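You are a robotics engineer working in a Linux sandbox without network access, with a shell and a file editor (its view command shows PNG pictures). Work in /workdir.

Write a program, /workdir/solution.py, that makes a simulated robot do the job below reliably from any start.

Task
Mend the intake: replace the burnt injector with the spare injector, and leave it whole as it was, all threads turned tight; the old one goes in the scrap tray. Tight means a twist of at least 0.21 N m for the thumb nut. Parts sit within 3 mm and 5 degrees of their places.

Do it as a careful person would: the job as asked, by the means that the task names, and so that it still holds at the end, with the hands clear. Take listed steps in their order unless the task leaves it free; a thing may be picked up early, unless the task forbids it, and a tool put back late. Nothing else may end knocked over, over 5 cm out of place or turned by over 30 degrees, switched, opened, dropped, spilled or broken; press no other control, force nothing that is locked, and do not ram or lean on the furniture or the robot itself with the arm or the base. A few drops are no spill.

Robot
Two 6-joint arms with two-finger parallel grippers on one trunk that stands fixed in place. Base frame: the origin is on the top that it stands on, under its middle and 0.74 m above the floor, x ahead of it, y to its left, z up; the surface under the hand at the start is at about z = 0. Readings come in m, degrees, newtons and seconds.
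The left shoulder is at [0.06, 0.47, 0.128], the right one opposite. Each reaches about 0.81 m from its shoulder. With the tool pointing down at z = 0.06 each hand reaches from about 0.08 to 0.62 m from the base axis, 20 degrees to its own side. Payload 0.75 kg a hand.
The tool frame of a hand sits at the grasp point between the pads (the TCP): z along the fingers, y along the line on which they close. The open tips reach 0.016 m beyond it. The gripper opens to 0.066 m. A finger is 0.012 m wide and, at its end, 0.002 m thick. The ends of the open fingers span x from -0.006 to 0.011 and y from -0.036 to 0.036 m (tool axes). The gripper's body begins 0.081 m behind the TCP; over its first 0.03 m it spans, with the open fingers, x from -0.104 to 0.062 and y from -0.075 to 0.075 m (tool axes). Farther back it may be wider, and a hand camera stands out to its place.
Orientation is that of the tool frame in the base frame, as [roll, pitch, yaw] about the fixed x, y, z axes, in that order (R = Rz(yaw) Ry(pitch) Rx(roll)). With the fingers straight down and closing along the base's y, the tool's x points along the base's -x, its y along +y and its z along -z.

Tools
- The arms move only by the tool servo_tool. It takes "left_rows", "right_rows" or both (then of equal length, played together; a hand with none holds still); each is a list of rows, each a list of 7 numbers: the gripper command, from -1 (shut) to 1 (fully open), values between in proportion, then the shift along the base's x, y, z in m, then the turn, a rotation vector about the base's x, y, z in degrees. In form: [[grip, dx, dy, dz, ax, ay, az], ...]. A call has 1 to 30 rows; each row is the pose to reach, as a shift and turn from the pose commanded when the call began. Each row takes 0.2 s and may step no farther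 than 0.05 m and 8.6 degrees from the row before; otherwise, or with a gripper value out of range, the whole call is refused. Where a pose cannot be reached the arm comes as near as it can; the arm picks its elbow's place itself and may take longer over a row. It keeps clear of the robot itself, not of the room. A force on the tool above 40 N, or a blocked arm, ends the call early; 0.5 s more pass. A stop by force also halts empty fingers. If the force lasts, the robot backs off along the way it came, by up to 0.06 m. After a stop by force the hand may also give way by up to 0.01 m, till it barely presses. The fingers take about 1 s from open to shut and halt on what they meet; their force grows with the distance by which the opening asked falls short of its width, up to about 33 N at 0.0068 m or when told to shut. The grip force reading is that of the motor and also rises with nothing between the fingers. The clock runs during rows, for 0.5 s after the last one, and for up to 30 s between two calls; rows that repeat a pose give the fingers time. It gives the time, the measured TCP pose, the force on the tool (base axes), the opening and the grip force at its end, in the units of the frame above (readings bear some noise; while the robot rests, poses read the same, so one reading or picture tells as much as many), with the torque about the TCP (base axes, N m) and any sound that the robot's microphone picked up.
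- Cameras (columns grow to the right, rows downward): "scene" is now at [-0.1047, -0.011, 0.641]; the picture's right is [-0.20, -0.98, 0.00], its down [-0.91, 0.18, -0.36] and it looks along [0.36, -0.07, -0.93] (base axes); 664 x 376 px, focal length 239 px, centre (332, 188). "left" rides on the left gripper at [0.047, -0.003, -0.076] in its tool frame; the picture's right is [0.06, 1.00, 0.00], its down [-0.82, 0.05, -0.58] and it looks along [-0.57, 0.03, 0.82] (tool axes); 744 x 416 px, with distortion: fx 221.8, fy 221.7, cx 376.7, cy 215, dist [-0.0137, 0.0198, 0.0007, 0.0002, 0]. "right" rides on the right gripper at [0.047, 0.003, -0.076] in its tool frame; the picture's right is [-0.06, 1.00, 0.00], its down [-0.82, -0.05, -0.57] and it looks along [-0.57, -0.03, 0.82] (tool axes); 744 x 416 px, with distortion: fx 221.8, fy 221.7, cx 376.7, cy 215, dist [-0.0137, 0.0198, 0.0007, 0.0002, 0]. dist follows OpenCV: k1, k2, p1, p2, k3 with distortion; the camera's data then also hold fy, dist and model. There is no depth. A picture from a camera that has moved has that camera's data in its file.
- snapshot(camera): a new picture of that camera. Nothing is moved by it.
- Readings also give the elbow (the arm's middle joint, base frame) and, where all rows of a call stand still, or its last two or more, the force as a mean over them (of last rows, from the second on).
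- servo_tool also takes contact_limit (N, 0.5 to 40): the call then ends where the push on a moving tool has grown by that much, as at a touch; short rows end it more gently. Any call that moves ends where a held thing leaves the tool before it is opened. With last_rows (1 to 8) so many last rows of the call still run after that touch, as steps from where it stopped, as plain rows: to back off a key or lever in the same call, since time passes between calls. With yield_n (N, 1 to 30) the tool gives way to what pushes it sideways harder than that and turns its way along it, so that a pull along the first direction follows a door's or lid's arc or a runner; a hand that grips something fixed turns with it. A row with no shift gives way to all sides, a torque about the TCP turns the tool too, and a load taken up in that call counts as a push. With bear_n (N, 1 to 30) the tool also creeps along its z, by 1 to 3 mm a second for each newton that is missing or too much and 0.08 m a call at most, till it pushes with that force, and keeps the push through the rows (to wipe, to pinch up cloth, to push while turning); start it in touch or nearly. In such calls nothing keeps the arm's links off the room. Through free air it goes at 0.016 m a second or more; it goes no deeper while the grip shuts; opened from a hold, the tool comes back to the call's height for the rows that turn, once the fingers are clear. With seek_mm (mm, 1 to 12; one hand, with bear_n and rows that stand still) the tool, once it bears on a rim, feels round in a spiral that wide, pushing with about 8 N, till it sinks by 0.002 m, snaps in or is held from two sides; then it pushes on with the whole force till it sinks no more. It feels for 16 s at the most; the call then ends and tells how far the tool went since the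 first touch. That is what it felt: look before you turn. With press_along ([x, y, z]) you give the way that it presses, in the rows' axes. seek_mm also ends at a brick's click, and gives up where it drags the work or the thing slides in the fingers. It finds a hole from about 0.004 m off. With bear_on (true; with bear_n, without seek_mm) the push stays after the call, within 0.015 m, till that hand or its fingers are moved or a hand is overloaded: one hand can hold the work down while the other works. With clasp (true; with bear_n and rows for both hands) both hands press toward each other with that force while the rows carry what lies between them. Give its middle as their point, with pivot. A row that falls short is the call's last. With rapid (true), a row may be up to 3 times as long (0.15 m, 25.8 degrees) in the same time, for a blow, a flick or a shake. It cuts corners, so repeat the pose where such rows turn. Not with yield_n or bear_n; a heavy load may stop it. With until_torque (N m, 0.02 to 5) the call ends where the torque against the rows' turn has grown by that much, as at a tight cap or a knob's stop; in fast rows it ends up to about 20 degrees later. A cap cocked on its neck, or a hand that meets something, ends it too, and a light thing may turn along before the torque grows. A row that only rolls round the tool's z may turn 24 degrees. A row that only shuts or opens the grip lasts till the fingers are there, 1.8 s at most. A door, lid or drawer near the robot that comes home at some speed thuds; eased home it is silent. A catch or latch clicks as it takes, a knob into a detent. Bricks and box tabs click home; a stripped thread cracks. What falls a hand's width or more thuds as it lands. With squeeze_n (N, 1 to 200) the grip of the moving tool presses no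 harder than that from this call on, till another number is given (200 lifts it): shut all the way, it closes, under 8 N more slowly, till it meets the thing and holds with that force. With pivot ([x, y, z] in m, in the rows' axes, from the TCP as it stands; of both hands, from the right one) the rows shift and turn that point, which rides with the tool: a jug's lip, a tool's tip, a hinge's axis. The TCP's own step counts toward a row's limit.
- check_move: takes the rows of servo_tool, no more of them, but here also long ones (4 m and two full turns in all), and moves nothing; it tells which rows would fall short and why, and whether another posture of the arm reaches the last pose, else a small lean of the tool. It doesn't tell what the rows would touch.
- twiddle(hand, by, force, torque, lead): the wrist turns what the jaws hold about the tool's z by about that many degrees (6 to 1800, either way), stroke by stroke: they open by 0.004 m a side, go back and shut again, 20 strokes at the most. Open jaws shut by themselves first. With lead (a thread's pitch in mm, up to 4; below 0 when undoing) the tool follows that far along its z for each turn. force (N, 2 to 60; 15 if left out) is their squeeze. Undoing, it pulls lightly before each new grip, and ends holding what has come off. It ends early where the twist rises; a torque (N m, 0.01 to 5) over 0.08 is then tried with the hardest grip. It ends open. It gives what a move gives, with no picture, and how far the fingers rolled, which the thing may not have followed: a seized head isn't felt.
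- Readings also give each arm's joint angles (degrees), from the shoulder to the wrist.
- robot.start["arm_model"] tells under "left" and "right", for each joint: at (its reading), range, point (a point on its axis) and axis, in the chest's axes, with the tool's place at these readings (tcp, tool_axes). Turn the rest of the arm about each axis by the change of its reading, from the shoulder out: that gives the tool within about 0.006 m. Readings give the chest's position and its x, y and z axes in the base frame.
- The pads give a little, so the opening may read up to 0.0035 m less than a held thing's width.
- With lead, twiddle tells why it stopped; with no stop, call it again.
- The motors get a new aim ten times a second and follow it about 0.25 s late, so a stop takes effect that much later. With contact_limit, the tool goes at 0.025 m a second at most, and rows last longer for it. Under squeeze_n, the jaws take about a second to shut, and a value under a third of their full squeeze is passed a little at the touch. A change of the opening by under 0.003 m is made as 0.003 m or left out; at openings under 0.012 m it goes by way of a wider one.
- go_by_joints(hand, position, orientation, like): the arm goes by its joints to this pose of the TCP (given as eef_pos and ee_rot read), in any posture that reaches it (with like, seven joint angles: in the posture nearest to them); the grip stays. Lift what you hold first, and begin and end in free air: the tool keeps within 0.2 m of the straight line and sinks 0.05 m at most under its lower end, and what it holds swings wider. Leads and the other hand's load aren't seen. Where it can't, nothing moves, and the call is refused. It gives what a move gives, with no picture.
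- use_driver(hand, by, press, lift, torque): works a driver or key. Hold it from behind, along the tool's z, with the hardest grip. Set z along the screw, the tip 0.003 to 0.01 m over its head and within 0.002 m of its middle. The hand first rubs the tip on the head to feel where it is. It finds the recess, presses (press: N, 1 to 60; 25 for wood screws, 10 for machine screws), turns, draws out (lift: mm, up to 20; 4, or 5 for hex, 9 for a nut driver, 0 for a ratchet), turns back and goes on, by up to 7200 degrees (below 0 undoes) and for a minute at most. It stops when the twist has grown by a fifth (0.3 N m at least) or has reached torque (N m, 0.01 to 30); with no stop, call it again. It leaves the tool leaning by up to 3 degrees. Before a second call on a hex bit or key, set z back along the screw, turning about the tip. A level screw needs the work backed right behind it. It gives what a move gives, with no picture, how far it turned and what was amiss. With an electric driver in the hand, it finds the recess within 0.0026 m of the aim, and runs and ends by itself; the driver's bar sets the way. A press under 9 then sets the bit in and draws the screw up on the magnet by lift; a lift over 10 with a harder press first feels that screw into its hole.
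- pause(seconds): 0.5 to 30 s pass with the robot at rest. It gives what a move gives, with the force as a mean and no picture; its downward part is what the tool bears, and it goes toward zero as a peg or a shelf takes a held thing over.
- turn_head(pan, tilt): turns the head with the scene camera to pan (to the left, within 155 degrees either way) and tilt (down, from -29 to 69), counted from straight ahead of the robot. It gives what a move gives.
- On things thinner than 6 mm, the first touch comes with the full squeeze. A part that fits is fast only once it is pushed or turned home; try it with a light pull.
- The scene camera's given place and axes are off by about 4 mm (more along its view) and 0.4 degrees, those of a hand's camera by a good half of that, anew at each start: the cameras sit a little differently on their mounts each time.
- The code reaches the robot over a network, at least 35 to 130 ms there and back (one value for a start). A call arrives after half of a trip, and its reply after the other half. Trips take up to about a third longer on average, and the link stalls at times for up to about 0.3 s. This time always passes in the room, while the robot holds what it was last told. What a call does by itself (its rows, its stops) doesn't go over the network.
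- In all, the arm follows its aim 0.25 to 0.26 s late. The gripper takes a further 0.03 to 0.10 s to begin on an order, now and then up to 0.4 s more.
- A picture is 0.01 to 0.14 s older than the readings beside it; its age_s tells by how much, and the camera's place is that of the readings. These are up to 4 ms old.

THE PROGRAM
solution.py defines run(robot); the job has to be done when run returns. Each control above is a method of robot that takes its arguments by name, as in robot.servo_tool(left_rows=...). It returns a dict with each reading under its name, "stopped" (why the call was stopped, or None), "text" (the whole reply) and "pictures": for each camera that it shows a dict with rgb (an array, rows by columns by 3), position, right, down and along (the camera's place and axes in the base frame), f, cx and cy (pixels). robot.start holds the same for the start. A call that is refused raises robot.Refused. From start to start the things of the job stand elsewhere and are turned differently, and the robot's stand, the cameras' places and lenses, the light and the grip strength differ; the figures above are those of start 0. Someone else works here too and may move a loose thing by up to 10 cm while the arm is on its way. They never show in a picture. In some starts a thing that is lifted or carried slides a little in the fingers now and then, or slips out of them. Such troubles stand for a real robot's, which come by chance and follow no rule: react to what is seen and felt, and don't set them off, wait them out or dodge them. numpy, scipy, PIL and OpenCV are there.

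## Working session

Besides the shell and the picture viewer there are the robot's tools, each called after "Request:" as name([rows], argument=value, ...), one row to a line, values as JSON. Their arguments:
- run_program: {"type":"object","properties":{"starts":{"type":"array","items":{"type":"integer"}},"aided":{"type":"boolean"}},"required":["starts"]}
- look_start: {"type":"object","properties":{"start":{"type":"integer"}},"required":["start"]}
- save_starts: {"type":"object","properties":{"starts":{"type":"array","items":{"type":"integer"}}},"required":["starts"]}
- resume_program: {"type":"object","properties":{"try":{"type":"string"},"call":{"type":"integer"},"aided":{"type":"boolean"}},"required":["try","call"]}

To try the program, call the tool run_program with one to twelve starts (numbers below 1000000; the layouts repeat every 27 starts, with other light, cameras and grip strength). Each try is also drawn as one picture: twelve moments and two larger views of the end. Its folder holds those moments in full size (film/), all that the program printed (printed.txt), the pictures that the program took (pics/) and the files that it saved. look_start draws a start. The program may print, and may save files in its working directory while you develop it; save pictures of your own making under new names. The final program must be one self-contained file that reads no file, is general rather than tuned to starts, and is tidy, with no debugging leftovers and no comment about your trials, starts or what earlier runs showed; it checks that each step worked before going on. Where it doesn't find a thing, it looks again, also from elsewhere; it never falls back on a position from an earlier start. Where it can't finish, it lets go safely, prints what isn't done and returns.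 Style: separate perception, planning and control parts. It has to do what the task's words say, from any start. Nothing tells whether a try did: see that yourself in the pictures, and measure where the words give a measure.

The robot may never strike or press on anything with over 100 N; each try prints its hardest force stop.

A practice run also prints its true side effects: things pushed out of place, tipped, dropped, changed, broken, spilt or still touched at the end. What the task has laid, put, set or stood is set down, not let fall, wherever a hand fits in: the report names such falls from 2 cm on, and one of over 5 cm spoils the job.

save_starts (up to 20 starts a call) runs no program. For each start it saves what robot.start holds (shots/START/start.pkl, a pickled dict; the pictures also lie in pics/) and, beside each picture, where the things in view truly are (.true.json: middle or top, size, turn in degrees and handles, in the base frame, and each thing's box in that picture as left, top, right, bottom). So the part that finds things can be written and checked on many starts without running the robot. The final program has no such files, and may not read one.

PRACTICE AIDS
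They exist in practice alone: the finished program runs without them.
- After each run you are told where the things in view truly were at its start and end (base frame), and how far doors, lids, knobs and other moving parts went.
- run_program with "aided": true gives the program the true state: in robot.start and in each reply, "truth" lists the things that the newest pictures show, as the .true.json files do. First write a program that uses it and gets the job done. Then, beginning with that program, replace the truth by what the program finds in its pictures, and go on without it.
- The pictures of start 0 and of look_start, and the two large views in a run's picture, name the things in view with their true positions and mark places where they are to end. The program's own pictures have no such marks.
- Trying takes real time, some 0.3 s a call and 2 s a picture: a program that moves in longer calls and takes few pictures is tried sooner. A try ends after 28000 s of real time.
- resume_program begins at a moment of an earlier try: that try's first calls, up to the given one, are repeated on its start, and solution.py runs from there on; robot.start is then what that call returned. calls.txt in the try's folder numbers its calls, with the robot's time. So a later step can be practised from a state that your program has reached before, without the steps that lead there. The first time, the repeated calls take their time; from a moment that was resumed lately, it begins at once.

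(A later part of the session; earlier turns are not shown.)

```bash
cd /workdir; grep -v "settle\|  turn\|shut\|free" runs/033_start140/dbg.txt | head -34 | cut -c1-180; grep "look#" runs/033_start140/dbg.txt | sed -n '20,52p' | cut -c1-110
```

```text
[  4    9]   find#0 scrap tray 0.93 x1 [412.9 167.2   0.1] y101.5 t0.0  TRUE [404. 162.   4.] y101.0 tNone
[  4    9]   find#0 intake 0.48 x1 [ 392.7 -148.1    0.1] y-179.4 t0.0  
[  4    9]   find#0 leaflet 0.7 x1 [ 205.6 -145.5    0.3] y87.4 t0.0  
[  4    9]   find#0 spare injector 0.6 x1 [ 354.6 -321.6   -0. ] y-163.6 t0.0  TRUE [ 346. -319.   34.] y99.0 t0
[  6   20]   find#1 intake 0.0 x1 [ 392.7 -148.1    0.1] y-179.4 t0.0  
[  6   20]   find#1 spare injector 0.65 x1 [ 352.7 -317.1   -0. ] y-167.0 t0.0  TRUE [ 346. -319.   34.] y99.0 t0
[  8   27]   find#2 intake 0.0 x1 [ 392.7 -148.1    0.1] y-179.4 t0.0  
[ 10   32]   find#3 intake 0.0 x1 [ 392.7 -148.1    0.1] y-179.4 t0.0  
[ 12   39]   find#4 intake 0.59 x1 [ 359.9 -151.     0. ] y-174.6 t0.0  
[ 15   46]   look#5 0.61/765 True [-19.9  -5.3  -0.4] [-1.2  0.4  0.6]
[ 17   49]   look#6 0.68/603 True [15.4 -1.1  1.6] [ 0.3 -0.2 -0.2]
[ 17   49]   track spare injector 0.66 [ 334.6 -323.6    0.5] y-164.8 t0.0 0.67/131 TRUE [ 346. -319.   34.] y99.0 t0
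[ 17   49]   find#6 spare injector 0.61 x1 [ 334.6 -323.6    0.5] y-164.8 t0.0  TRUE [ 346. -319.   34.] y99.0 t0
[ 17   49] STROKES Strokes(hand='right', tight_end=np.int64(160), loose_end=np.int64(-160))
[ 20   59]   look#7 0.67/653 True [-0.8  1.  -1.1] [ 0.2 -0.2 -0.1]
[ 20   59]   track thumb nut 0.82 [ 356.5 -115.1  128.1] y-174.6 t0.0 0.82/71 TRUE [ 380. -114.  143.] y90.0 t0
[ 20   59]   track thumb nut 0.81 [ 356.5 -115.1  128.1] y-174.6 t0.0 0.81/72 TRUE [ 380. -114.  143.] y90.0 t0
[ 22   62]   look#8 0.63/595 True [-0.3  0.  -0.4] [-0.  -0.2  0. ]
[ 22   62]   track thumb nut 0.83 [ 356.6 -115.3  127.4] y-174.6 t0.0 0.83/76 TRUE [ 380. -114.  143.] y90.0 t0
[ 22   62]   track thumb nut 0.83 [ 356.6 -115.3  127.4] y-174.6 t0.0 0.83/75 TRUE [ 380. -114.  143.] y90.0 t0
[ 25   64]   look#9 0.60/530 True [-0.3 -0.   0.1] [ 0.1 -0.2 -0. ]
[ 25   64]   track thumb nut 0.69 [ 356.4 -115.3  127.3] y-174.0 t0.0 0.69/70 TRUE [ 380. -114.  143.] y90.0 t0
[ 25   64]   track thumb nut 0.68 [ 356.4 -115.3  127.2] y-174.0 t0.0 0.69/72 TRUE [ 380. -114.  143.] y90.0 t0
[ 35   78]   look#10 0.63/584 True [ 0.2  0.5 -0.2] [ 0.1 -0.1 -0.2]
[ 45   92]   look#11 0.61/577 True [-0.1  0.1  0.2] [ 0. -0.  0.]
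[ 54  105]   look#12 0.61/577 True [ 0. -0.  0.] [-0.   0.  -0.1]
[ 64  119]   look#13 0.61/573 True [-0.1 -0.2 -0.1] [-0. -0. -0.]
[ 73  133]   look#14 0.63/578 True [-0.1 -0.1 -0. ] [-0.  -0.  -0.1]
[ 85  148]   look#15 0.64/567 True [ 0.2  0.5 -0.1] [ 0.2 -0.1  0.1]
[ 91  157] DROP thumb nut carry 1 lift row 3/7
[ 94  164] Setback while trying to undo the thumb nut: the part slipped out of the fingers.
[ 95  164]   look#16 0.62/866 True [-0.1  0.2 -0.1] [-0.  -0.2  0.1]
[ 95  164]   track thumb nut 0.69 [ 356.4 -115.   134. ] y-177.7 t0.0 0.69/69 TRUE [ 380. -114.  149.] y162.0 t0
[ 95  164]   find#16 thumb nut 0.69 x1 [ 356.4 -115.   134. ] y-177.7 t0.0  TRUE [ 380. -114.  149.] y162.0 t0
[124  243]   look#24 0.61/606 True [-0.3 -0.7 -0.2] [-0.2 -0.2 -0.1]
[126  245]   look#25 0.60/612 True [ 0.1 -0.4 -0.3] [-0.1 -0.1 -0. ]
[128  248]   look#26 0.57/601 True [ 0.  -0.7  0.1] [-0.  -0.  -0.1]
[133  258]   look#27 0.43/109 0.48/114 True [ 1.1 -0.2 -0.8] [-0.1 -0.3  0. ]
[135  261]   look#28 0.48/126 True [-0.1 -0.1 -0.2] [-0.1 -0.1 -0. ]
[142  268]   look#29 0.54/188 True [ 0.8 -0.2  1.4] [-0.   0.  -0.1]
[145  274]   look#30 0.58/647 True [-0.8 -1.7  0.4] [ 0.1  0.4 -0.1]
[148  276]   look#31 0.56/436 True [ 0.2 -0.4 -0.5] [ 0.1 -0.1 -0.1]
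[150  278]   look#32 0.56/451 True [-0.  -0.3 -0.1] [ 0.1 -0.  -0. ]
[154  288]   look#33 0.00/0 False [0. 0. 0.] [0. 0. 0.]
[156  289]   look#34 0.00/0 False [0. 0. 0.] [0. 0. 0.]
[164  296]   look#35 0.29/11 False [0. 0. 0.] [0. 0. 0.]
[168  309]   look#36 0.65/838 True [-27.3  -6.3  -2.4] [ 1.9 -0.7  6. ]
[172  314]   look#37 0.68/761 True [-1.  -2.3 -0.7] [ 0.1  0.1 -0.1]
[175  320]   look#38 0.62/245 True [0.3 1.5 0.3] [0.  0.1 0. ]
[178  326]   look#39 0.52/447 True [-2.1  0.8 -1.2] [-0.2  0.1 -0.1]
[181  329]   look#40 0.52/281 True [-0.4  0.4  0.2] [0.1 0.1 0.1]
[183  331]   look#41 0.48/219 True [ 0.2 -0.8  0.2] [0.2 0.  0.1]
[190  341]   look#42 0.66/88 True [ 0.  -0.4  0.1] [-0.   0.1  0. ]
[191  341]   look#43 0.69/90 True [-0.  -0.3  0.1] [0. 0. 0.]
[193  345]   look#44 0.29/37 False [0. 0. 0.] [0. 0. 0.]
[195  347]   look#45 0.38/46 False [0. 0. 0.] [0. 0. 0.]
[202  354]   look#46 0.65/12 False [0. 0. 0.] [0. 0. 0.]
[205  358]   look#47 0.74/24 False [0. 0. 0.] [0. 0. 0.]
[207  364]   look#48 0.72/11 False [0. 0. 0.] [0. 0. 0.]
[211  376]   look#49 0.54/496 True [-0.1  0.   0.4] [ 0.  -0.1 -0.2]
[214  379]   look#50 0.53/407 True [ 0.3 -0.1 -0.3] [-0.2  0.1 -0.1]
[216  381]   look#51 0.56/266 True [-0.2  0.   0.8] [ 0.2  0.2 -0. ]
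[222  389]   look#52 0.59/821 True [-0.9  0.1 -0.5] [-0.1  0.2  0.1]
[224  391]   look#53 0.58/802 True [ 0.1  0.2 -0.1] [-0.1  0.1 -0.1]
[239  405]   look#54 0.59/882 True [-0.2 -0.3  0.2] [ 0. -0. -0.]
[242  411]   look#55 0.55/149 True [1.8 1.4 1.1] [ 0.3  0.  -0.1]
[245  414]   look#56 0.53/139 True [0.5 0.7 0.7] [0.2 0.1 0. ]
```

```bash
cd /workdir/dev; ls; wc -l src/*; cat src/65_job.py
```

```text
FP.pkl
P1.pkl
P2.pkl
a1.py
a2.py
an1.py
b.sh
ba0.py
c2.py
c3.py
calib.py
dbg.py
ds.py
e1.py
e10.py
e11.py
e12.py
e2.py
e3.py
e4.py
e5.py
e6.py
e7.py
e8.py
e9.py
ed.py
explib.py
fi.py
fi2.py
gv.py
gv2.py
lay.py
lib.py
mis.py
mont.py
pb.py
pm.py
rep.py
rk.py
rk2.py
s1.py
sheet.py
src
src_old1
src_old2
src_old3
src_old4
src_old5
src_old6
src_old7
t1.py
t2.py
t3.py
t4.py
t5.py
t6.py
t7.py
t8.py
td.py
tf.py
tfa.sh
ti.py
ti2.py
ti3.py
ti4.py
tl.py
tp.py
ts.py
tv.py
tw.py
z1.py
z2.py
z3.py
z4.py
   123 src/10_geometry.py
   143 src/20_solids.py
   169 src/25_things.py
   218 src/30_views.py
   212 src/35_find.py
    86 src/36_hand.py
   153 src/38_scene.py
    61 src/40_arm.py
   413 src/45_plan.py
   224 src/60_control.py
   474 src/65_job.py
  2276 total


# ======================================================================================
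# Control, part 2: getting about and looking
# ======================================================================================

class Explorer:
    """Takes one arm at a time through free air, and keeps the scene up to date with pictures."""

    HEAD_TILT = 69

    def __init__(self, robot):
        self.robot = robot
        self.arms = {hand: Arm(robot, hand) for hand in ("left", "right")}
        self.scene = Scene([arm.linkage.shoulder for arm in self.arms.values()])
        self.planner = Planner(self.scene, {hand: arm.estimate for hand, arm in self.arms.items()},
                               lambda: {hand: arm.joints for hand, arm in self.arms.items()})
        self.arm = None

    def travel(self, joints):
        arm = self.arm
        if not arm.drive.exact:
            arm.anchor()
        path = route(arm.estimate, arm.joints, joints, arm.opening, self.scene.solids(), arm.load)
        if path is None:
            raise Setback("there is no free way")
        arm.follow(path)

    def travel_to(self, tool):
        joints = self.arm.estimate.joints_for(tool)
        if not in_reach(joints):
            raise Setback("the place is out of reach")
        self.travel(joints)

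    def withdraw(self, way):
        """Draw the hand back along its fingers, as far as the arm can."""
        for share in (1.0, 0.7, 0.4):
            if in_reach(self.arm.estimate.joints_for(backed(self.arm.tool, share * way))):
                return self.arm.line(backed(self.arm.tool, share * way))

    def stow(self):
        if self.arm:
            self.travel(home())
            self.arm = None

    def use(self, hand):
        """Put a hand to work; the first time, it takes its bearings from the intake."""
        if self.arm is not self.arms[hand]:
            self.stow()
            self.arm = self.arms[hand]
        if self.scene.intake.frame is not None and not self.arm.estimate.calibrated:
            self.arm.estimate.centre = self.scene.intake.frame[:3, 3]
            lookouts = self.planner.lookouts(self.arm.estimate.centre + 0.12 * Z, 0.13, [hand])
            for _, joints in itertools.islice(lookouts, 4):
                self.travel(joints)
                self.look()
                if self.arm.estimate.calibrated:
                    break

    def look(self, need_intake=False):
        """A picture from the hand, used first to correct the hand's pose and that of its load."""
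        arm, view = self.arm, self.arm.picture()
        landmarks, others = self.scene.landmarks()
        if not (landmarks and arm.estimate.observe(view, landmarks, others)) and need_intake:
            raise Setback("the intake doesn't show")
        arm.estimate.place(view, arm.opening, arm.load)
        if arm.load:
            self.scene.track_in_hand(view, arm.tool, arm.load)
        return view

    def overview(self, pan):
        self.robot.turn_head(pan=pan, tilt=self.HEAD_TILT)
        return View(self.robot.snapshot(camera="scene")["pictures"]["scene"])

    def close_views(self, place, distance, count):
        """Sets of pictures of a place from the hands: from up to so many sides, one by one and then all together."""
        hands = [self.arm.hand] if self.arm and self.arm.load else self.arms
        sides, views = [], []
        for hand, joints in self.planner.lookouts(place, distance, hands, self.arm and self.arm.load):
            side = self.arms[hand].estimate.tool(joints)[:3, 0]
            if all(angle_between(side, other) > 80 for other in sides):
                sides.append(side)
                self.use(hand)
                if not self.arm.load and self.arm.grip < 1:
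                    self.arm.open(FULL_OPENING)
                self.travel(joints)
                views.append(self.look())
                yield views[-1:]
                if len(views) == count:
                    break
        if len(views) > 1:
            yield views

    def search_views(self, place):
        """Sets of pictures in which something that was lost near a place may show, the nearest first."""
        if self.arm:
            yield [self.look()]
            yield [self.overview(0)]
            yield from self.close_views(place * [1, 1, 0], 0.2, 3)
            if not self.arm.load:
                self.stow()
                yield from ([self.overview(pan)] for pan in (0, 40, -40))
        for radius, count in ((0.12, 4), (0.27, 8)):
            for angle in np.arange(count) * 360 / count:
                around = place * [1, 1, 0] + radius * about_z(angle)[:, 0]
                if self.scene.bench.depth(around) > 0:
                    yield from self.close_views(around, 0.26, 1)

    def inspect(self, part):
        """Find a part again from close by, and from other sides too unless it plainly stands upright."""
        best = 0.0
        for views in self.close_views(part.body.middle, 0.09, 3):
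            best = max(best, self.scene.find(views, part, best if len(views) == 1 else 0.0))
            if part.inspected:
                break
        part.inspected = best > 0
        return part.inspected

    def make_sure_of(self, thing):
        """Look for a thing until its pose is known well enough to work with."""
        def known():
            return thing.frame is not None and (thing not in self.scene.parts or thing.inspected or self.inspect(thing))

        if known():
            return
        self.scene.lose(thing)
        for views in self.search_views(thing.last_place):
            if self.scene.find(views, thing) and known():
                return
            thing.frame = None
        raise DeadEnd(f"the {thing.name} is nowhere to be seen")

    def survey(self):
        """Clear the view, and find the things of the job."""
        scene = self.scene
        for arm in self.arms.values():
            arm.follow([np.r_[arm.joints[0], home()[1:5], arm.joints[5]], home()])
        merits, views = dict.fromkeys([scene.tray, scene.intake, scene.leaflet, scene.spare], 0.0), []
        for pan in (0, 45, -45, 120, -120):
            views.append(self.overview(pan))
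            scene.map_bench(views[-1])
            for thing, merit in merits.items():
                if scene.bench and merit < PLAIN_MERIT:
                    merits[thing] = max(merit, scene.find(views[-1:], thing, merit))
                    if thing is scene.intake and merits[thing]:
                        scene.assume_assembled()
            if min(merits.values()) >= PLAIN_MERIT:
                break
        if scene.bench is None:
            raise DeadEnd("the bench is nowhere to be seen")
        if scene.intake.frame is None:
            self.make_sure_of(scene.intake)
            scene.assume_assembled()
        for thing in (scene.tray, scene.spare):
            if thing.frame is None:
                scene.lose(thing, near=scene.intake.frame[:3, 3])
                self.make_sure_of(thing)
        self.make_sure_of(scene.spare)
        scene.map_free_places(views[0])


# ======================================================================================
# Control, part 3: the work of the hands
# ======================================================================================

ATTEMPTS = 16
GAP = 5 * MM
NUDGES = np.array([[0, 0, 0], [0, 0, 0], [1, 0, 0], [-1, 0, 0], [0, 1, 0], [0, -1, 0]]) * 1.5 * MM
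SEATING_TORQUE, TIGHT_TORQUE = 0.15, 0.33


class Mechanic(Explorer):
    """Takes parts, sets them down or fits them, and turns the nut."""

    def __init__(self, robot):
        super().__init__(robot)
        self.grasp = None

    def persist(self, step, what):
        """Repeat a step until it reports that its work is done."""
        for _ in range(ATTEMPTS):
            try:
                if step():
                    return
            except Setback as setback:
                print(f"Setback while trying to {what}: {setback}.")
        raise DeadEnd(f"could not {what}")

    @property
    def holding(self):
        return self.arm is not None and self.arm.load is not None

    @contextmanager
    def handling(self, part, tool=None):
        """Work on a part at a pose. After a setback an empty hand comes clear, and the part counts as lost."""
        try:
            yield
        except Setback as setback:
            if tool is not None and not isinstance(setback, Slip):
                self.planner.avoid(self.arm.hand, tool)
            if not self.holding:
                self.scene.lose(part, self.arm.tool[:3, 3])
                self.arm.open(max(self.arm.opening, self.arm.width + FINGER_ROOM))
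                self.withdraw(0.04)
            raise

    def approach(self, part, tool_for):
        """Bring the open fingers round a part, watching it all the way."""
        for way, shift in ((HOVER, 5 * MM), (HOVER / 2, 2 * MM), (0.0, 1 * MM)):
            if way < HOVER:
                self.arm.line(backed(tool_for(), way))
            view = self.look()
            there = self.scene.check_seat(view, part) is not None if part.seated else self.scene.track(view, part, shift)
            if not there:
                raise Setback(f"the {part.name} isn't where it was")
            self.arm.settle(backed(tool_for(), way), 2 * MM if way else 1 * MM)

    def lift(self, part, grasp):
        """Raise a pinched part clear of where it was."""
        self.grasp, self.arm.load = grasp, Body(part.shapes, inverse(grasp.frame))
        self.scene.lose(part)
        self.arm.line(shifted(self.arm.tool, (part.entry + LIFT) * Z), step=0.005, free=False)

    def pick(self, part, contact):
        grasp, part.frame = contact.grasp, contact.spot.frame
        self.use(grasp.hand)
        self.arm.open(contact.opening)
        with self.handling(part, part.frame @ grasp.frame):
            self.travel_to(backed(part.frame @ grasp.frame, HOVER))
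            self.approach(part, lambda: part.frame @ grasp.frame)
            in_hand = inverse(self.arm.tool) @ part.frame
            if not self.arm.shut(grasp.width):
                raise Setback(f"the fingers missed the {part.name}")
            centred = shifted(in_hand, (inverse(grasp.frame)[1, 3] - in_hand[1, 3]) * Y)
            self.lift(part, replace(grasp, frame=inverse(centred)))

    def over(self, spot, height):
        """The tool's pose that has its load so high over a spot."""
        return shifted(spot.frame, height * Z) @ inverse(self.arm.load.frame)

    def sink(self, spot):
        """Lower the load until it bears on a spot, searching a little if it catches on a rim."""
        arm = self.arm
        for nudge in NUDGES if spot.entry else NUDGES[:1]:
            arm.line(self.over(spot, spot.entry + GAP))
            self.watch(spot)
            if not self.planner.has_room(arm.hand, self.over(spot, 0.0), arm.opening):
                break
            arm.settle(shifted(self.over(spot, spot.entry + GAP), nudge))
            borne = arm.press_down(shifted(self.over(spot, 0.0), nudge), 3 * MM if spot.entry else 30 * MM)
            short = arm.tool[2, 3] - self.over(spot, 0.0)[2, 3]
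            if (-5 * MM < short < 3.5 * MM) if spot.entry else (borne and short < 8 * MM):
                return arm.ease()
            if short < 0:
                break
        self.grasp = replace(self.grasp, can_fit=False)
        arm.line(self.over(spot, spot.entry + LIFT))
        raise Setback("the part won't go down")

    def watch(self, spot):
        """Look at a spot from over it; the tray may have been moved."""
        view = self.look(need_intake=spot.on is self.scene.intake)
        if spot.on is self.scene.tray and not self.scene.track(view, spot.on, 8 * MM):
            self.scene.lose(spot.on)
            raise Setback("the tray isn't where it was")

    def put(self, part, contact):
        """Set the held part down, then see where it is."""
        arm, scene, spot = self.arm, self.scene, contact.spot
        with self.handling(part, self.over(spot, 0.0)):
            self.travel_to(self.over(spot, spot.entry + LIFT))
            self.watch(spot)
            self.sink(spot)
            part.frame = spot.frame if spot.entry else arm.tool @ arm.load.frame
            arm.open(contact.opening)
            self.withdraw(0.04)
        if spot.tumbles_to is not None:
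            return scene.lose(part)
        view = self.look()
        if not spot.is_seat:
            part.inspected = scene.track(view, part) > PLAIN_MERIT
        elif not scene.check_seat(view, part):
            part.inspected = False
            self.planner.avoid(arm.hand, spot.frame @ contact.grasp.frame)

    def bring(self, part, goals, arrived, what):
        """Move a part until it is seen to have arrived, by way of stops where one move can't do it."""
        def step():
            self.make_sure_of(self.scene.tray)
            if not self.holding:
                self.make_sure_of(part)
                if arrived():
                    return True
                contact = self.planner.take(part, goals())
                if contact is None:
                    part.inspected = False
                    raise Setback(f"no hand can take the {part.name}")
                self.pick(part, contact)
            contact = self.planner.leave(part, goals(), replace(self.grasp, frame=inverse(self.arm.load.frame)))
            if contact is None:
                raise DeadEnd(f"there is no place for the {part.name}")
            self.put(part, contact)
            return False

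        self.persist(step, what)

    def park(self, part):
        self.bring(part, lambda: self.planner.parking_spots(part), lambda: part.body.middle[2] < 0.055,
                   f"set the {part.name} aside")

    def scrap(self, part):
        self.bring(part, lambda: self.planner.tray_spots(part), lambda: self.scene.in_tray(part),
                   f"put the {part.name} in the tray")

    def install(self, part):
        self.bring(part, lambda: self.planner.seat_spots(part), lambda: part.seated, f"fit the {part.name}")

    def come_to_nut(self, undoing):
        """Bring a hand round the nut; returns the angles of its last joint where strokes begin and end."""
        nut, strokes = self.scene.nut, self.planner.strokes()
        if strokes is None:
            raise DeadEnd("no hand can turn the thumb nut")
        begin, end = (strokes.tight_end, strokes.loose_end) if undoing else (strokes.loose_end, strokes.tight_end)
        self.use(strokes.hand)
        self.arm.open(nut.grips[0].width + FINGER_ROOM)
        self.travel_to(backed(self.planner.nut_tool(strokes.hand, begin), HOVER))
        with self.handling(nut):
            self.approach(nut, lambda: self.planner.nut_tool(strokes.hand, begin))
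        return begin, end

    def regrip_nut(self, spin, squeeze):
        """Let go of the nut, wind the wrist back, and pinch the nut again on its axis."""
        arm, width = self.arm, self.scene.nut.grips[0].width
        if arm.grip < 0:
            arm.open(width + FINGER_ROOM)
        if not arm.drive.exact:
            arm.anchor()
        if abs(arm.joints[5] - spin) > 5:
            arm.line(backed(self.planner.nut_tool(arm.hand, arm.joints[5]), 6 * MM))
            arm.roll(spin)
            self.look()
        arm.settle(self.planner.nut_tool(arm.hand, spin), tries=2)
        if not arm.shut(width, squeeze):
            raise Setback("the fingers missed the thumb nut")

    def turn_nut(self, spin, **options):
        """One stroke, with the nut's height kept track of; True if it ended at the torque asked for."""
        nut, before = self.scene.nut, self.arm.joints[5]
        ended = self.arm.roll(spin, **options)
        undone = self.arm.linkage.side * (before - self.arm.joints[5]) / 360
        rise = np.clip(self.nut_rise() + undone * THREAD_PITCH, 0, THREAD_LENGTH)
        nut.frame = shifted(self.scene.seat_of(nut), rise * Z)
        return ended

    def nut_rise(self):
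        return self.scene.nut.frame[2, 3] - self.scene.seat_of(self.scene.nut)[2, 3]

    def nut_is_free(self):
        """Pull lightly on the pinched nut, and tell whether it comes along."""
        start = self.arm.tool
        self.arm.line(shifted(start, 4 * MM * Z), free=False)
        if self.arm.tool[2, 3] - start[2, 3] > 1.8 * MM:
            return True
        self.arm.line(shifted(self.arm.tool, -0.5 * MM * Z), free=False)
        return False

    def unscrew(self):
        """Turn the nut until it is off its thread, and lift it."""
        nut = self.scene.nut

        def step():
            if self.holding:
                return True
            self.make_sure_of(nut)
            if not self.scene.on_stud():
                return True
            begin, end = self.come_to_nut(undoing=True)
            with self.handling(nut):
                for _ in range(int(360 * (THREAD_LENGTH / THREAD_PITCH + 4) / abs(end - begin))):
                    self.regrip_nut(begin, 200)
                    self.turn_nut(end)
                    if self.nut_rise() > THREAD_LENGTH - 1.5 * THREAD_PITCH and self.nut_is_free():
                        self.lift(nut, Grasp(self.arm.hand, pose(NUT_HOLD * Z, DOWN), self.arm.width))
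                        return True
                raise Setback("the thumb nut stays on")

        self.persist(step, "undo the thumb nut")

    def start_thread(self, begin, end):
        """Turn the nut under light pressure until its thread holds it."""
        for _ in range(4):
            self.regrip_nut(begin, 20)
            self.arm.line(shifted(self.arm.tool, -2 * MM * Z), free=False)
            height = self.scene.nut.frame
            if self.turn_nut(end, until_torque=SEATING_TORQUE) or not self.nut_is_free():
                return
            self.scene.nut.frame = height
            self.arm.press_down(self.planner.nut_tool(self.arm.hand, self.arm.joints[5]), 2 * MM)
            self.arm.ease()
        raise Setback("the thread doesn't catch")

    def screw_down(self):
        """Fit the nut, run it down and turn it tight."""
        nut = self.scene.nut

        def step():
            self.make_sure_of(nut)
            if not self.scene.on_stud():
                self.install(nut)
            begin, end = self.come_to_nut(undoing=False)
            with self.handling(nut):
                self.start_thread(begin, end)
                for _ in range(int(360 * (THREAD_LENGTH / THREAD_PITCH + 4) / abs(end - begin))):
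                    self.regrip_nut(begin, 20)
                    if self.turn_nut(end, until_torque=SEATING_TORQUE):
                        break
                tight = self.tighten(begin, end)
                self.arm.open(nut.grips[0].width + FINGER_ROOM)
                self.withdraw(0.04)
            return self.scene.check_seat(self.look(), nut) and tight and self.nut_rise() < 2.5 * MM

        self.persist(step, "turn the thumb nut tight")

    def tighten(self, begin, end):
        """Turn the nut slowly until the twist is well over what is asked; True if that was felt."""
        middle = (begin + end) / 2
        for squeeze in (26, 200):
            self.regrip_nut(middle, squeeze)
            if self.turn_nut(middle + np.clip(end - middle, -60, 60), pace=1.5, until_torque=TIGHT_TORQUE):
                return True
        return False

    def fit_spare_and_cap(self):
        """Fit the spare and the cap over it; if that turns the spare, the cap comes off again."""
        scene = self.scene

        def step():
            if not scene.spare.seated:
                self.park(scene.cap)
                self.install(scene.spare)
            self.install(scene.cap)
            return scene.check_twist(self.look(), scene.spare)

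        self.persist(step, "fit the spare injector and the fuel cap")

    def leave(self):
        """Set down what is held, and take the hands away."""
        if self.holding:
            part = next(part for part in self.scene.parts if part.shapes is self.arm.load.shapes)
            self.park(part)
        self.stow()


def run(robot):
    mechanic = Mechanic(robot)
    scene = mechanic.scene
    steps = [("find the intake, the spare injector and the tray", mechanic.survey),
             ("undo the thumb nut", mechanic.unscrew),
             ("set the thumb nut aside", lambda: mechanic.park(scene.nut)),
             ("take the fuel cap off", lambda: mechanic.park(scene.cap)),
             ("put the burnt injector in the tray", lambda: mechanic.scrap(scene.burnt)),
             ("fit the spare injector and the fuel cap", mechanic.fit_spare_and_cap),
             ("turn the thumb nut on tight", mechanic.screw_down)]
    try:
        while steps:
            steps[0][1]()
            steps.pop(0)
        print("The intake is mended.")
    except (DeadEnd, Setback, robot.Refused) as trouble:
        print(f"Stopped: {trouble}. Not done: {'; '.join(name for name, _ in steps)}.")
    try:
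        mechanic.leave()
    except (DeadEnd, Setback, robot.Refused) as trouble:
        print(f"The hands could not be taken clear: {trouble}.")
```

```bash
cd /workdir/dev; cat src/10_geometry.py src/20_solids.py src/25_things.py
```

```text
import itertools
import re
from contextlib import contextmanager
from dataclasses import dataclass, field, replace

import cv2
import numpy as np
from scipy.spatial import ConvexHull
from scipy.spatial.transform import Rotation

# ======================================================================================
# Geometry: poses are 4 x 4 matrices, lengths are metres, angles are degrees
# ======================================================================================

MM = 0.001
X, Y, Z = np.eye(3)
DOWN = np.diag([-1.0, 1.0, -1.0])


def unit(vector):
    vector = np.asarray(vector, float)
    return vector / np.maximum(np.linalg.norm(vector, axis=-1, keepdims=True), 1e-12)


def norm(vector):
    return float(np.linalg.norm(vector))


def wrap(angle):
    return (angle + 180.0) % 360.0 - 180.0


def rotation(vector):
    return Rotation.from_rotvec(np.asarray(vector, float), degrees=True).as_matrix()


def about_y(angle):
    c, s = np.cos(np.radians(angle)), np.sin(np.radians(angle))
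    return np.array([[c, 0, s], [0, 1, 0], [-s, 0, c]])


def about_z(angle):
    c, s = np.cos(np.radians(angle)), np.sin(np.radians(angle))
    return np.array([[c, -s, 0], [s, c, 0], [0, 0, 1]])


def rotation_vector(matrix):
    return Rotation.from_matrix(matrix[:3, :3]).as_rotvec(degrees=True)


def pose(position=(0.0, 0.0, 0.0), axes=None):
    result = np.eye(4)
    result[:3, 3] = position
    if axes is not None:
        result[:3, :3] = axes
    return result


def upright(position, yaw=0.0):
    return pose(position, about_z(yaw))


def inverse(frame):
    return pose(-frame[:3, :3].T @ frame[:3, 3], frame[:3, :3].T)


def apply(frame, points):
    return np.asarray(points, float) @ frame[:3, :3].T + frame[:3, 3]


def shifted(frames, shift):
    result = frames.copy()
    result[..., :3, 3] += shift
    return result


def backed(frames, way):
    """Poses drawn back along their own z."""
    return shifted(frames, -way * frames[..., :3, 2])


def lean(tools):
    """How far tools are from pointing down."""
    return np.degrees(np.arccos(np.clip(-tools[..., 2, 2], -1, 1)))


def yaws(step):
    return [upright((0, 0, 0), yaw) for yaw in range(0, 360, step)]


def turn_about(point, vector):
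    axes = rotation(vector)
    return pose(point - axes @ point, axes)


def heading(vector):
    return float(np.degrees(np.arctan2(vector[1], vector[0])))


def angle_between(first, second):
    return float(np.degrees(np.arctan2(norm(np.cross(first, second)), np.dot(first, second))))


def swing(first, second):
    """The shortest rotation vector that takes one direction to another."""
    return unit(np.cross(first, second)) * angle_between(first, second)


def axes_along(direction):
    """Some right-handed axes whose z is the given direction."""
    z = unit(direction)
    x = unit(np.cross(Y if abs(z[1]) < 0.9 else X, z))
    return np.column_stack([x, np.cross(z, x), z])


def difference(goal, now):
    """Shift and rotation vector, in the parent frame, that take one pose to another."""
    return goal[:3, 3] - now[:3, 3], rotation_vector(goal[:3, :3] @ now[:3, :3].T)


def between(first, second, share):
    shift, turn = difference(second, first)
    return pose(first[:3, 3] + share * shift, rotation(share * turn) @ first[:3, :3])


# ======================================================================================
# Perception, part 1: the shapes of the things
# ======================================================================================

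class Rod:
    """A round cylinder between two points, given in millimetres."""

    def __init__(self, start, end, radius, colour, spacing=1.6):
        start, end = np.array(start, float) * MM, np.array(end, float) * MM
        self.frame = pose(start, axes_along(end - start))
        self.inverse = inverse(self.frame)
        self.length, self.radius = norm(end - start), radius * MM
        self.middle, self.extent = (start + end) / 2, np.hypot(self.length / 2, self.radius)
        sides = np.array([-1, 1]) * self.radius
        self.corners = apply(self.frame, list(itertools.product(sides, sides, (0, self.length))))
        self.colour = np.array(colour, float)
        self.around = max(10, int(2 * np.pi * radius / spacing))
        self.along = int(self.length / MM / spacing)

    def distance(self, points):
        local = apply(self.inverse, points)
        radial = np.hypot(local[:, 0], local[:, 1]) - self.radius
        axial = np.abs(local[:, 2] - self.length / 2) - self.length / 2
        return np.where((radial > 0) & (axial > 0), np.hypot(radial, axial), np.maximum(radial, axial))

    def hit(self, eye, rays):
        """Distance along each ray (inf for a miss) and the normal where it hits."""
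        o, d = apply(self.inverse, eye), rays @ self.frame[:3, :3]
        a = np.maximum(d[:, 0] ** 2 + d[:, 1] ** 2, 1e-12)
        b = d[:, :2] @ o[:2]
        square = b * b - a * (o[:2] @ o[:2] - self.radius ** 2)
        root = np.sqrt(np.maximum(square, 0))
        dz = np.where(np.abs(d[:, 2]) < 1e-9, 1e-9, d[:, 2])
        low, high = -o[2] / dz, (self.length - o[2]) / dz
        wall, lid = (-b - root) / a, np.minimum(low, high)
        enter = np.maximum(wall, lid)
        leave = np.minimum((-b + root) / a, np.maximum(low, high))
        radial = (o + enter[:, None] * d) * [1, 1, 0] / self.radius
        normal = np.where((wall > lid)[:, None], radial, -np.sign(dz)[:, None] * Z)
        hits = (square > 0) & (enter < leave) & (enter > 0)
        return np.where(hits, enter, np.inf), normal @ self.frame[:3, :3].T

    def outline(self, eye):
        """Points on the rims and flanks as seen from the eye, and the tangents there."""
        o = apply(self.inverse, eye)
        angles = np.arange(self.around) * 2 * np.pi / self.around
        ring = np.column_stack([np.cos(angles), np.sin(angles), 0 * angles])
        points = [self.radius * ring, self.radius * ring + self.length * Z]
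        tangents = [np.cross(Z, ring)] * 2
        half = np.arccos(min(1.0, self.radius / max(norm(o[:2]), 1e-9)))
        heights = (np.arange(self.along) + 0.5)[:, None] / max(self.along, 1) * self.length
        for angle in np.arctan2(o[1], o[0]) + np.array([-half, half]):
            points.append(self.radius * np.array([np.cos(angle), np.sin(angle), 0]) + heights * Z)
            tangents.append(np.tile(Z, (self.along, 1)))
        return apply(self.frame, np.vstack(points)), np.vstack(tangents) @ self.frame[:3, :3].T


class Hull:
    """The convex hull of some corners, given in millimetres."""

    def __init__(self, corners, colour, spacing=2.5):
        self.corners = np.array(corners, float) * MM
        self.middle = self.corners.mean(0)
        self.extent = np.linalg.norm(self.corners - self.middle, axis=1).max()
        self.colour = np.array(colour, float)
        hull = ConvexHull(self.corners)
        self.planes = np.unique(np.round(hull.equations, 7), axis=0)
        edges = set()
        for face, neighbours in enumerate(hull.neighbors):
            for other in neighbours:
                if hull.equations[face, :3] @ hull.equations[other, :3] < 0.999:
                    edges.add(tuple(sorted(set(hull.simplices[face]) & set(hull.simplices[other]))))
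        marks = []
        for a, b in sorted(edges):
            count = int(norm(self.corners[b] - self.corners[a]) / MM / spacing)
            marks += [(a, b, (k + 0.5) / count) for k in range(count)]
        self.marks = np.array(marks).reshape(-1, 3)

    def distance(self, points):
        return (points @ self.planes[:, :3].T + self.planes[:, 3]).max(1)

    def hit(self, eye, rays):
        slope = rays @ self.planes[:, :3].T
        slope = np.where(np.abs(slope) < 1e-9, 1e-9, slope)
        crossing = -(self.planes[:, :3] @ eye + self.planes[:, 3]) / slope
        entries = np.where(slope < 0, crossing, -np.inf)
        enter, leave = entries.max(1), np.where(slope > 0, crossing, np.inf).min(1)
        hits = (enter < leave) & (enter > 0)
        return np.where(hits, enter, np.inf), self.planes[entries.argmax(1), :3]

    def outline(self, _eye):
        a, b = (self.corners[self.marks[:, k].astype(int)] for k in (0, 1))
        return a + self.marks[:, 2:] * (b - a), unit(b - a)


def box(xs, ys, zs, colour, spacing=2.5, frame=None):
    corners = np.array(list(itertools.product(xs, ys, zs)), float)
    return Hull(corners if frame is None else apply(frame, corners), colour, spacing)


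def peg(x, y, bottom, top, radius, colour, spacing=1.6):
    return Rod((x, y, bottom), (x, y, top), radius, colour, spacing)


@dataclass(eq=False)
class Body:
    """Shapes at a pose in the base frame."""
    shapes: list
    frame: np.ndarray

    def moved(self, motion):
        return Body(self.shapes, motion @ self.frame)

    @property
    def corners(self):
        return apply(self.frame, np.vstack([shape.corners for shape in self.shapes]))

    @property
    def middle(self):
        return apply(self.frame, self.shapes[0].middle)

    def distance(self, points):
        local = apply(inverse(self.frame), points)
        return np.min([shape.distance(local) for shape in self.shapes], axis=0)


def cast(bodies, eye, rays):
    """Distance (inf for a miss) and expected colour along rays from one point."""
    depth, colour = np.full(len(rays), np.inf), np.zeros((len(rays), 3))
    for body in bodies:
        origin, local = apply(inverse(body.frame), eye), rays @ body.frame[:3, :3]
        for shape in body.shapes:
            way = shape.middle - origin
            gap = way @ way - shape.extent ** 2
            near = np.flatnonzero(local @ way > (np.sqrt(gap) if gap > 0 else -np.inf))
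            if len(near):
                distance, normal = shape.hit(origin, local[near])
                nearer = distance < depth[near]
                light = 0.74 + 0.26 * (normal[nearer] @ body.frame[2, :3])
                depth[near[nearer]], colour[near[nearer]] = distance[nearer], light[:, None] * shape.colour
    return depth, colour


BENCH_BLUE, PLATE_GREY, ALLOY, CAP_GREY = (58, 98, 138), (74, 78, 90), (165, 168, 176), (138, 147, 166)
BRASS, BROWN, YELLOW, STEEL = (150, 114, 25), (78, 46, 22), (220, 184, 35), (160, 164, 172)
BLACK, RED, BLUE, SHADE = (16, 16, 19), (190, 24, 28), (40, 88, 128), (25, 28, 33)
ROBOT_GREY, MAST_BLUE, PAPER = (27, 29, 34), (50, 55, 80), (205, 203, 198)

# The intake's frame stands on the bench under the injector, x toward the flange, y toward the rest.
INTAKE = [
    box((-60, 65), (-85, 75), (0, 12), PLATE_GREY, 4),
    box((-45.2, -19), (26, 66.2), (12, 12.3), RED),
    Rod((-28, 0, 42), (28.3, 0, 42), 22, ALLOY, 2.5),
    box((28.3, 33.4), (-29.3, 29.3), (16.4, 67.3), ALLOY),
    box((35.7, 48.2), (-33.2, 33.2), (12, 72), BLUE),
    Rod((-50, 0, 42), (-28, 0, 42), 25.3, BLACK, 2.5),
    Rod((-43.4, 0, 42), (-34, 0, 42), 26, STEEL, 2.5),
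    peg(0, 0, 42, 88, 14.6, ALLOY),
    peg(0, 0, 88, 88.1, 8.2, SHADE),
    peg(0, -36, 12, 122, 8.1, ALLOY),
    peg(0, -36, 122, 140, 2.7, STEEL, 1.0),
    box((-20, 20), (169.6, 270.5), (0, 19.8), CAP_GREY),
    box((-20, 20), (154.2, 285.8), (0, 3), STEEL),
    peg(0, 190, 19.8, 19.9, 8.4, SHADE),
    peg(0, 250, 19.8, 19.9, 8.4, SHADE),
]
REST_HOLES = [pose((0, 0.19, 0.004)), pose((0, 0.25, 0.004))]
THREAD_PITCH, THREAD_LENGTH = 1 * MM, 6.5 * MM
NUT = [peg(0, 0, 20.9, 30.8, 14, BRASS), peg(0, 0, 0, 20.9, 7.5, BRASS)]
CAP = [peg(0, 0, 0, 22.7, 11, CAP_GREY), Rod((0, 0, 17.4), (0, 35.8, 17.4), 4.1, CAP_GREY),
       Hull([(s * x, y, z) for s in (-1, 1) for x, y in ((6.6, 0), (9.8, -36)) for z in (1, 7.3)], CAP_GREY, 1.6),
       peg(0, -36, 1, 7.3, 9.8, CAP_GREY), peg(0, -36, 7.3, 7.4, 3.3, SHADE, 1.0)]
TRAY = [box((-68, 68), (-52, 52), (0, 38), RED, 3), box((-75, 75), (-60, 60), (38, 45), RED, 3)]
TRAY_FLOOR = 0.004
TRAY_WALLS = [box((-68, 68), (-52, 52), (0, 4), RED, 99),
              *(box((63 * s, 75 * s), (-60, 60), (0, 45), RED, 99) for s in (-1, 1)),
              *(box((-75, 75), (48 * s, 60 * s), (0, 45), RED, 99) for s in (-1, 1))]
LEAFLET = [Hull([(x, y, z) for x in (-211, 211) for y, z in ((-94, 0), (-92, 0), (55, 264), (57, 264))], PAPER, 6),
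           box((-211, 211), (-92, 97), (0, 2), PAPER, 6)]
LEAFLET_SPACE = [Hull([(x, y, z) for x in (-212, 212) for y, z in ((-97, 0), (98, 0), (50, 266), (60, 266))],
                      PAPER, 999)]
MAST = [peg(0, 0, 0, 50, 52, ALLOY, 99), Rod((0, 0, 50), (-140, 0, 455), 32, MAST_BLUE, 99)]
ARM_FOOT = [peg(0, 0, 0, 25, 105, ROBOT_GREY, 99), peg(0, 0, 0, 175, 66, ROBOT_GREY, 99),
            box((-200, -50), (-55, 55), (0, 80), ROBOT_GREY, 99)]


def injector(plastic, metal):
    """An injector on its nozzle, its plug toward -x."""
    plug = pose((0, 0, 35.3), rotation(21 * Y))
    return [peg(0, 0, 21.8, 51.9, 9.8, plastic), peg(0, 0, 0, 21.8, 7.8, 0.8 * np.array(metal)),
            peg(0, 0, 51.9, 68, 5.8, metal), box((-23.5, 0), (-6.4, 6.4), (-4.3, 4.3), plastic, 1.2, plug),
            box((-24, -23.5), (-4.4, 4.4), (-3.2, 3.2), BLACK, 1.2, plug)]


def finger(side):
    tip = [(x, side * y, 15.5) for x in (-2.2, 7.7) for y in (-0.1, 1.7)]
    root = [(x, side * y, -57) for x in (-26.3, 24.3) for y in (6.4, 27.9)]
    return [Hull(tip + root, ROBOT_GREY, 1.2),
            Rod((18.8, side * 6.2, -51.1), (18.8, side * 23.7, -51.1), 9, ROBOT_GREY, 0.9),
            box((-26, 20), (side * 6.5, side * 23), (-85, -57), ROBOT_GREY, 99)]


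FINGERS = {side: finger(side) for side in (-1, 1)}
PALM = [Hull([(x, side * y, z) for x in (-24, 22) for side in (-1, 1) for y, z in ((76, -81), (76, -103), (32, -140))],
             ROBOT_GREY),
        box((-116, -24), (-24, 24), (-142, -96), ROBOT_GREY), box((22, 66), (-20, 20), (-103, -68), ROBOT_GREY),
        peg(0, 0, -175, -135, 42, ROBOT_GREY)]
PAD = np.array([2.7, 0, 11]) * MM
FULL_OPENING = 0.066


def finger_bodies(tool, opening):
    return [Body(shapes, tool @ pose(side * opening / 2 * Y)) for side, shapes in FINGERS.items()]


def tipped(shapes, turn):
    """The pose in which some shapes, turned from upright, just touch a level surface."""
    axes = rotation(turn)
    lowest = min((shape.outline(Z)[0] @ axes[2]).min() for shape in shapes)
    return pose(-lowest * Z, axes)


@dataclass(eq=False)
class Thing:
    """Something to be found: how it looks and rests, the room it takes, and where it is."""
    name: str
    shapes: list
    telltales: list
    rests: list = field(default_factory=lambda: [np.eye(4)])
    solids: list = None
    round: bool = False
    frame: np.ndarray = None
    last_place: np.ndarray = field(default_factory=lambda: 0.2 * X)

    @property
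    def body(self):
        return Body(self.shapes, self.frame)

    @property
    def solid(self):
        return Body(self.solids or self.shapes, self.frame)

    def angle(self, first, second):
        """How far two poses of the thing are turned against each other; a round thing's spin doesn't count."""
        return angle_between(first[:3, 2], second[:3, 2]) if self.round else norm(difference(first, second)[1])

    def level(self):
        """Take a slight lean out of the pose: it shows poorly, and a thing at rest has one of a few leans."""
        axis = self.frame[:3, 2]
        error = min((angle_between(axis, Z) - angle_between(rest[:3, 2], Z) for rest in self.rests), key=abs)
        if abs(error) < 5:
            self.frame = turn_about(self.body.middle, error * unit(np.cross(axis, Z))) @ self.frame


@dataclass
class Grip:
    """A section for the pads, its axis along z; spins maps the ways round it to their costs."""
    frame: np.ndarray
    width: float
    spins: dict
    can_fit: bool = False


def all_round(step, cost):
    return dict.fromkeys(range(0, 360, step), cost)


@dataclass(eq=False)
class Part(Thing):
    """A piece of the intake. It comes clear of its seat when lifted by its entry.

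    Its tumbles are pairs of poses: let go in the first, it tips over into the second.
    """
    grips: list = None
    tumbles: list = field(default_factory=list)
    seat: np.ndarray = None
    entry: float = 0.0
    stemmed: bool = False
    seated: bool = False
    inspected: bool = False


def an_injector(name, plastic, metal):
    shapes = injector(plastic, metal)
    body = Grip(pose(46 * MM * Z), 19.6 * MM, {0: 0.0, 180: 1.0, -12: 2.0, 12: 2.0, 168: 2.0, 192: 2.0}, can_fit=True)
    inlet = Grip(pose(63 * MM * Z), 11.6 * MM, all_round(30, 3.0), can_fit=True)
    nozzle = Grip(pose(11 * MM * Z), 15.6 * MM, all_round(30, 3.0))
    return Part(name, shapes, [((-0.002, 0, 0.039), plastic)],
                rests=[np.eye(4), tipped(shapes, 90 * X), tipped(shapes, -90 * X)],
                grips=[body, inlet, nozzle], seat=pose(66 * MM * Z), entry=22 * MM, stemmed=True)


def a_cap():
    cup = Grip(pose(11 * MM * Z), 22 * MM, {**all_round(15, 2.0), 90: 0.0, 270: 0.0}, can_fit=True)
    pipe = Grip(pose(np.array([0, 25, 17.4]) * MM, about_z(90) @ about_y(90)), 8.6 * MM, all_round(15, 3.0))
    tab = Grip(pose(np.array([0, -27, 4.2]) * MM, about_z(90) @ about_y(90)), 6.3 * MM, {90: 4.0, 270: 4.0})
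    falls = [(tilt * way, outcome * way) for way in (Y, -Y) for tilt, outcome in ((15, 0), (30, 0), (110, 90))]
    return Part("fuel cap", CAP, [((0, -0.003, 0.012), CAP_GREY)],
                rests=[np.eye(4), *(tipped(CAP, turn) for turn in (90 * Y, -90 * Y, 155 * X, 180 * X))],
                tumbles=[(tipped(CAP, start), tipped(CAP, end)) for start, end in [*falls, (45 * X, 0 * X)]],
                grips=[cup, pipe, tab], seat=pose(121 * MM * Z), entry=18 * MM)


def a_nut():
    head = Grip(pose(24 * MM * Z), 28 * MM, {**all_round(30, 1.0), 90: 0.0, 270: 0.0}, can_fit=True)
    stem = Grip(pose(9 * MM * Z), 15 * MM, all_round(30, 3.0))
    return Part("thumb nut", NUT, [((0, 0, 0.022), BRASS)],
                rests=[np.eye(4), *(tipped(NUT, tilt * X) for tilt in (73, 90, 180))],
                tumbles=[(tipped(NUT, 105 * X), tipped(NUT, 90 * X))],
                grips=[head, stem], seat=pose(np.array([0, -36, 128]) * MM), entry=12 * MM, round=True, stemmed=True)
```

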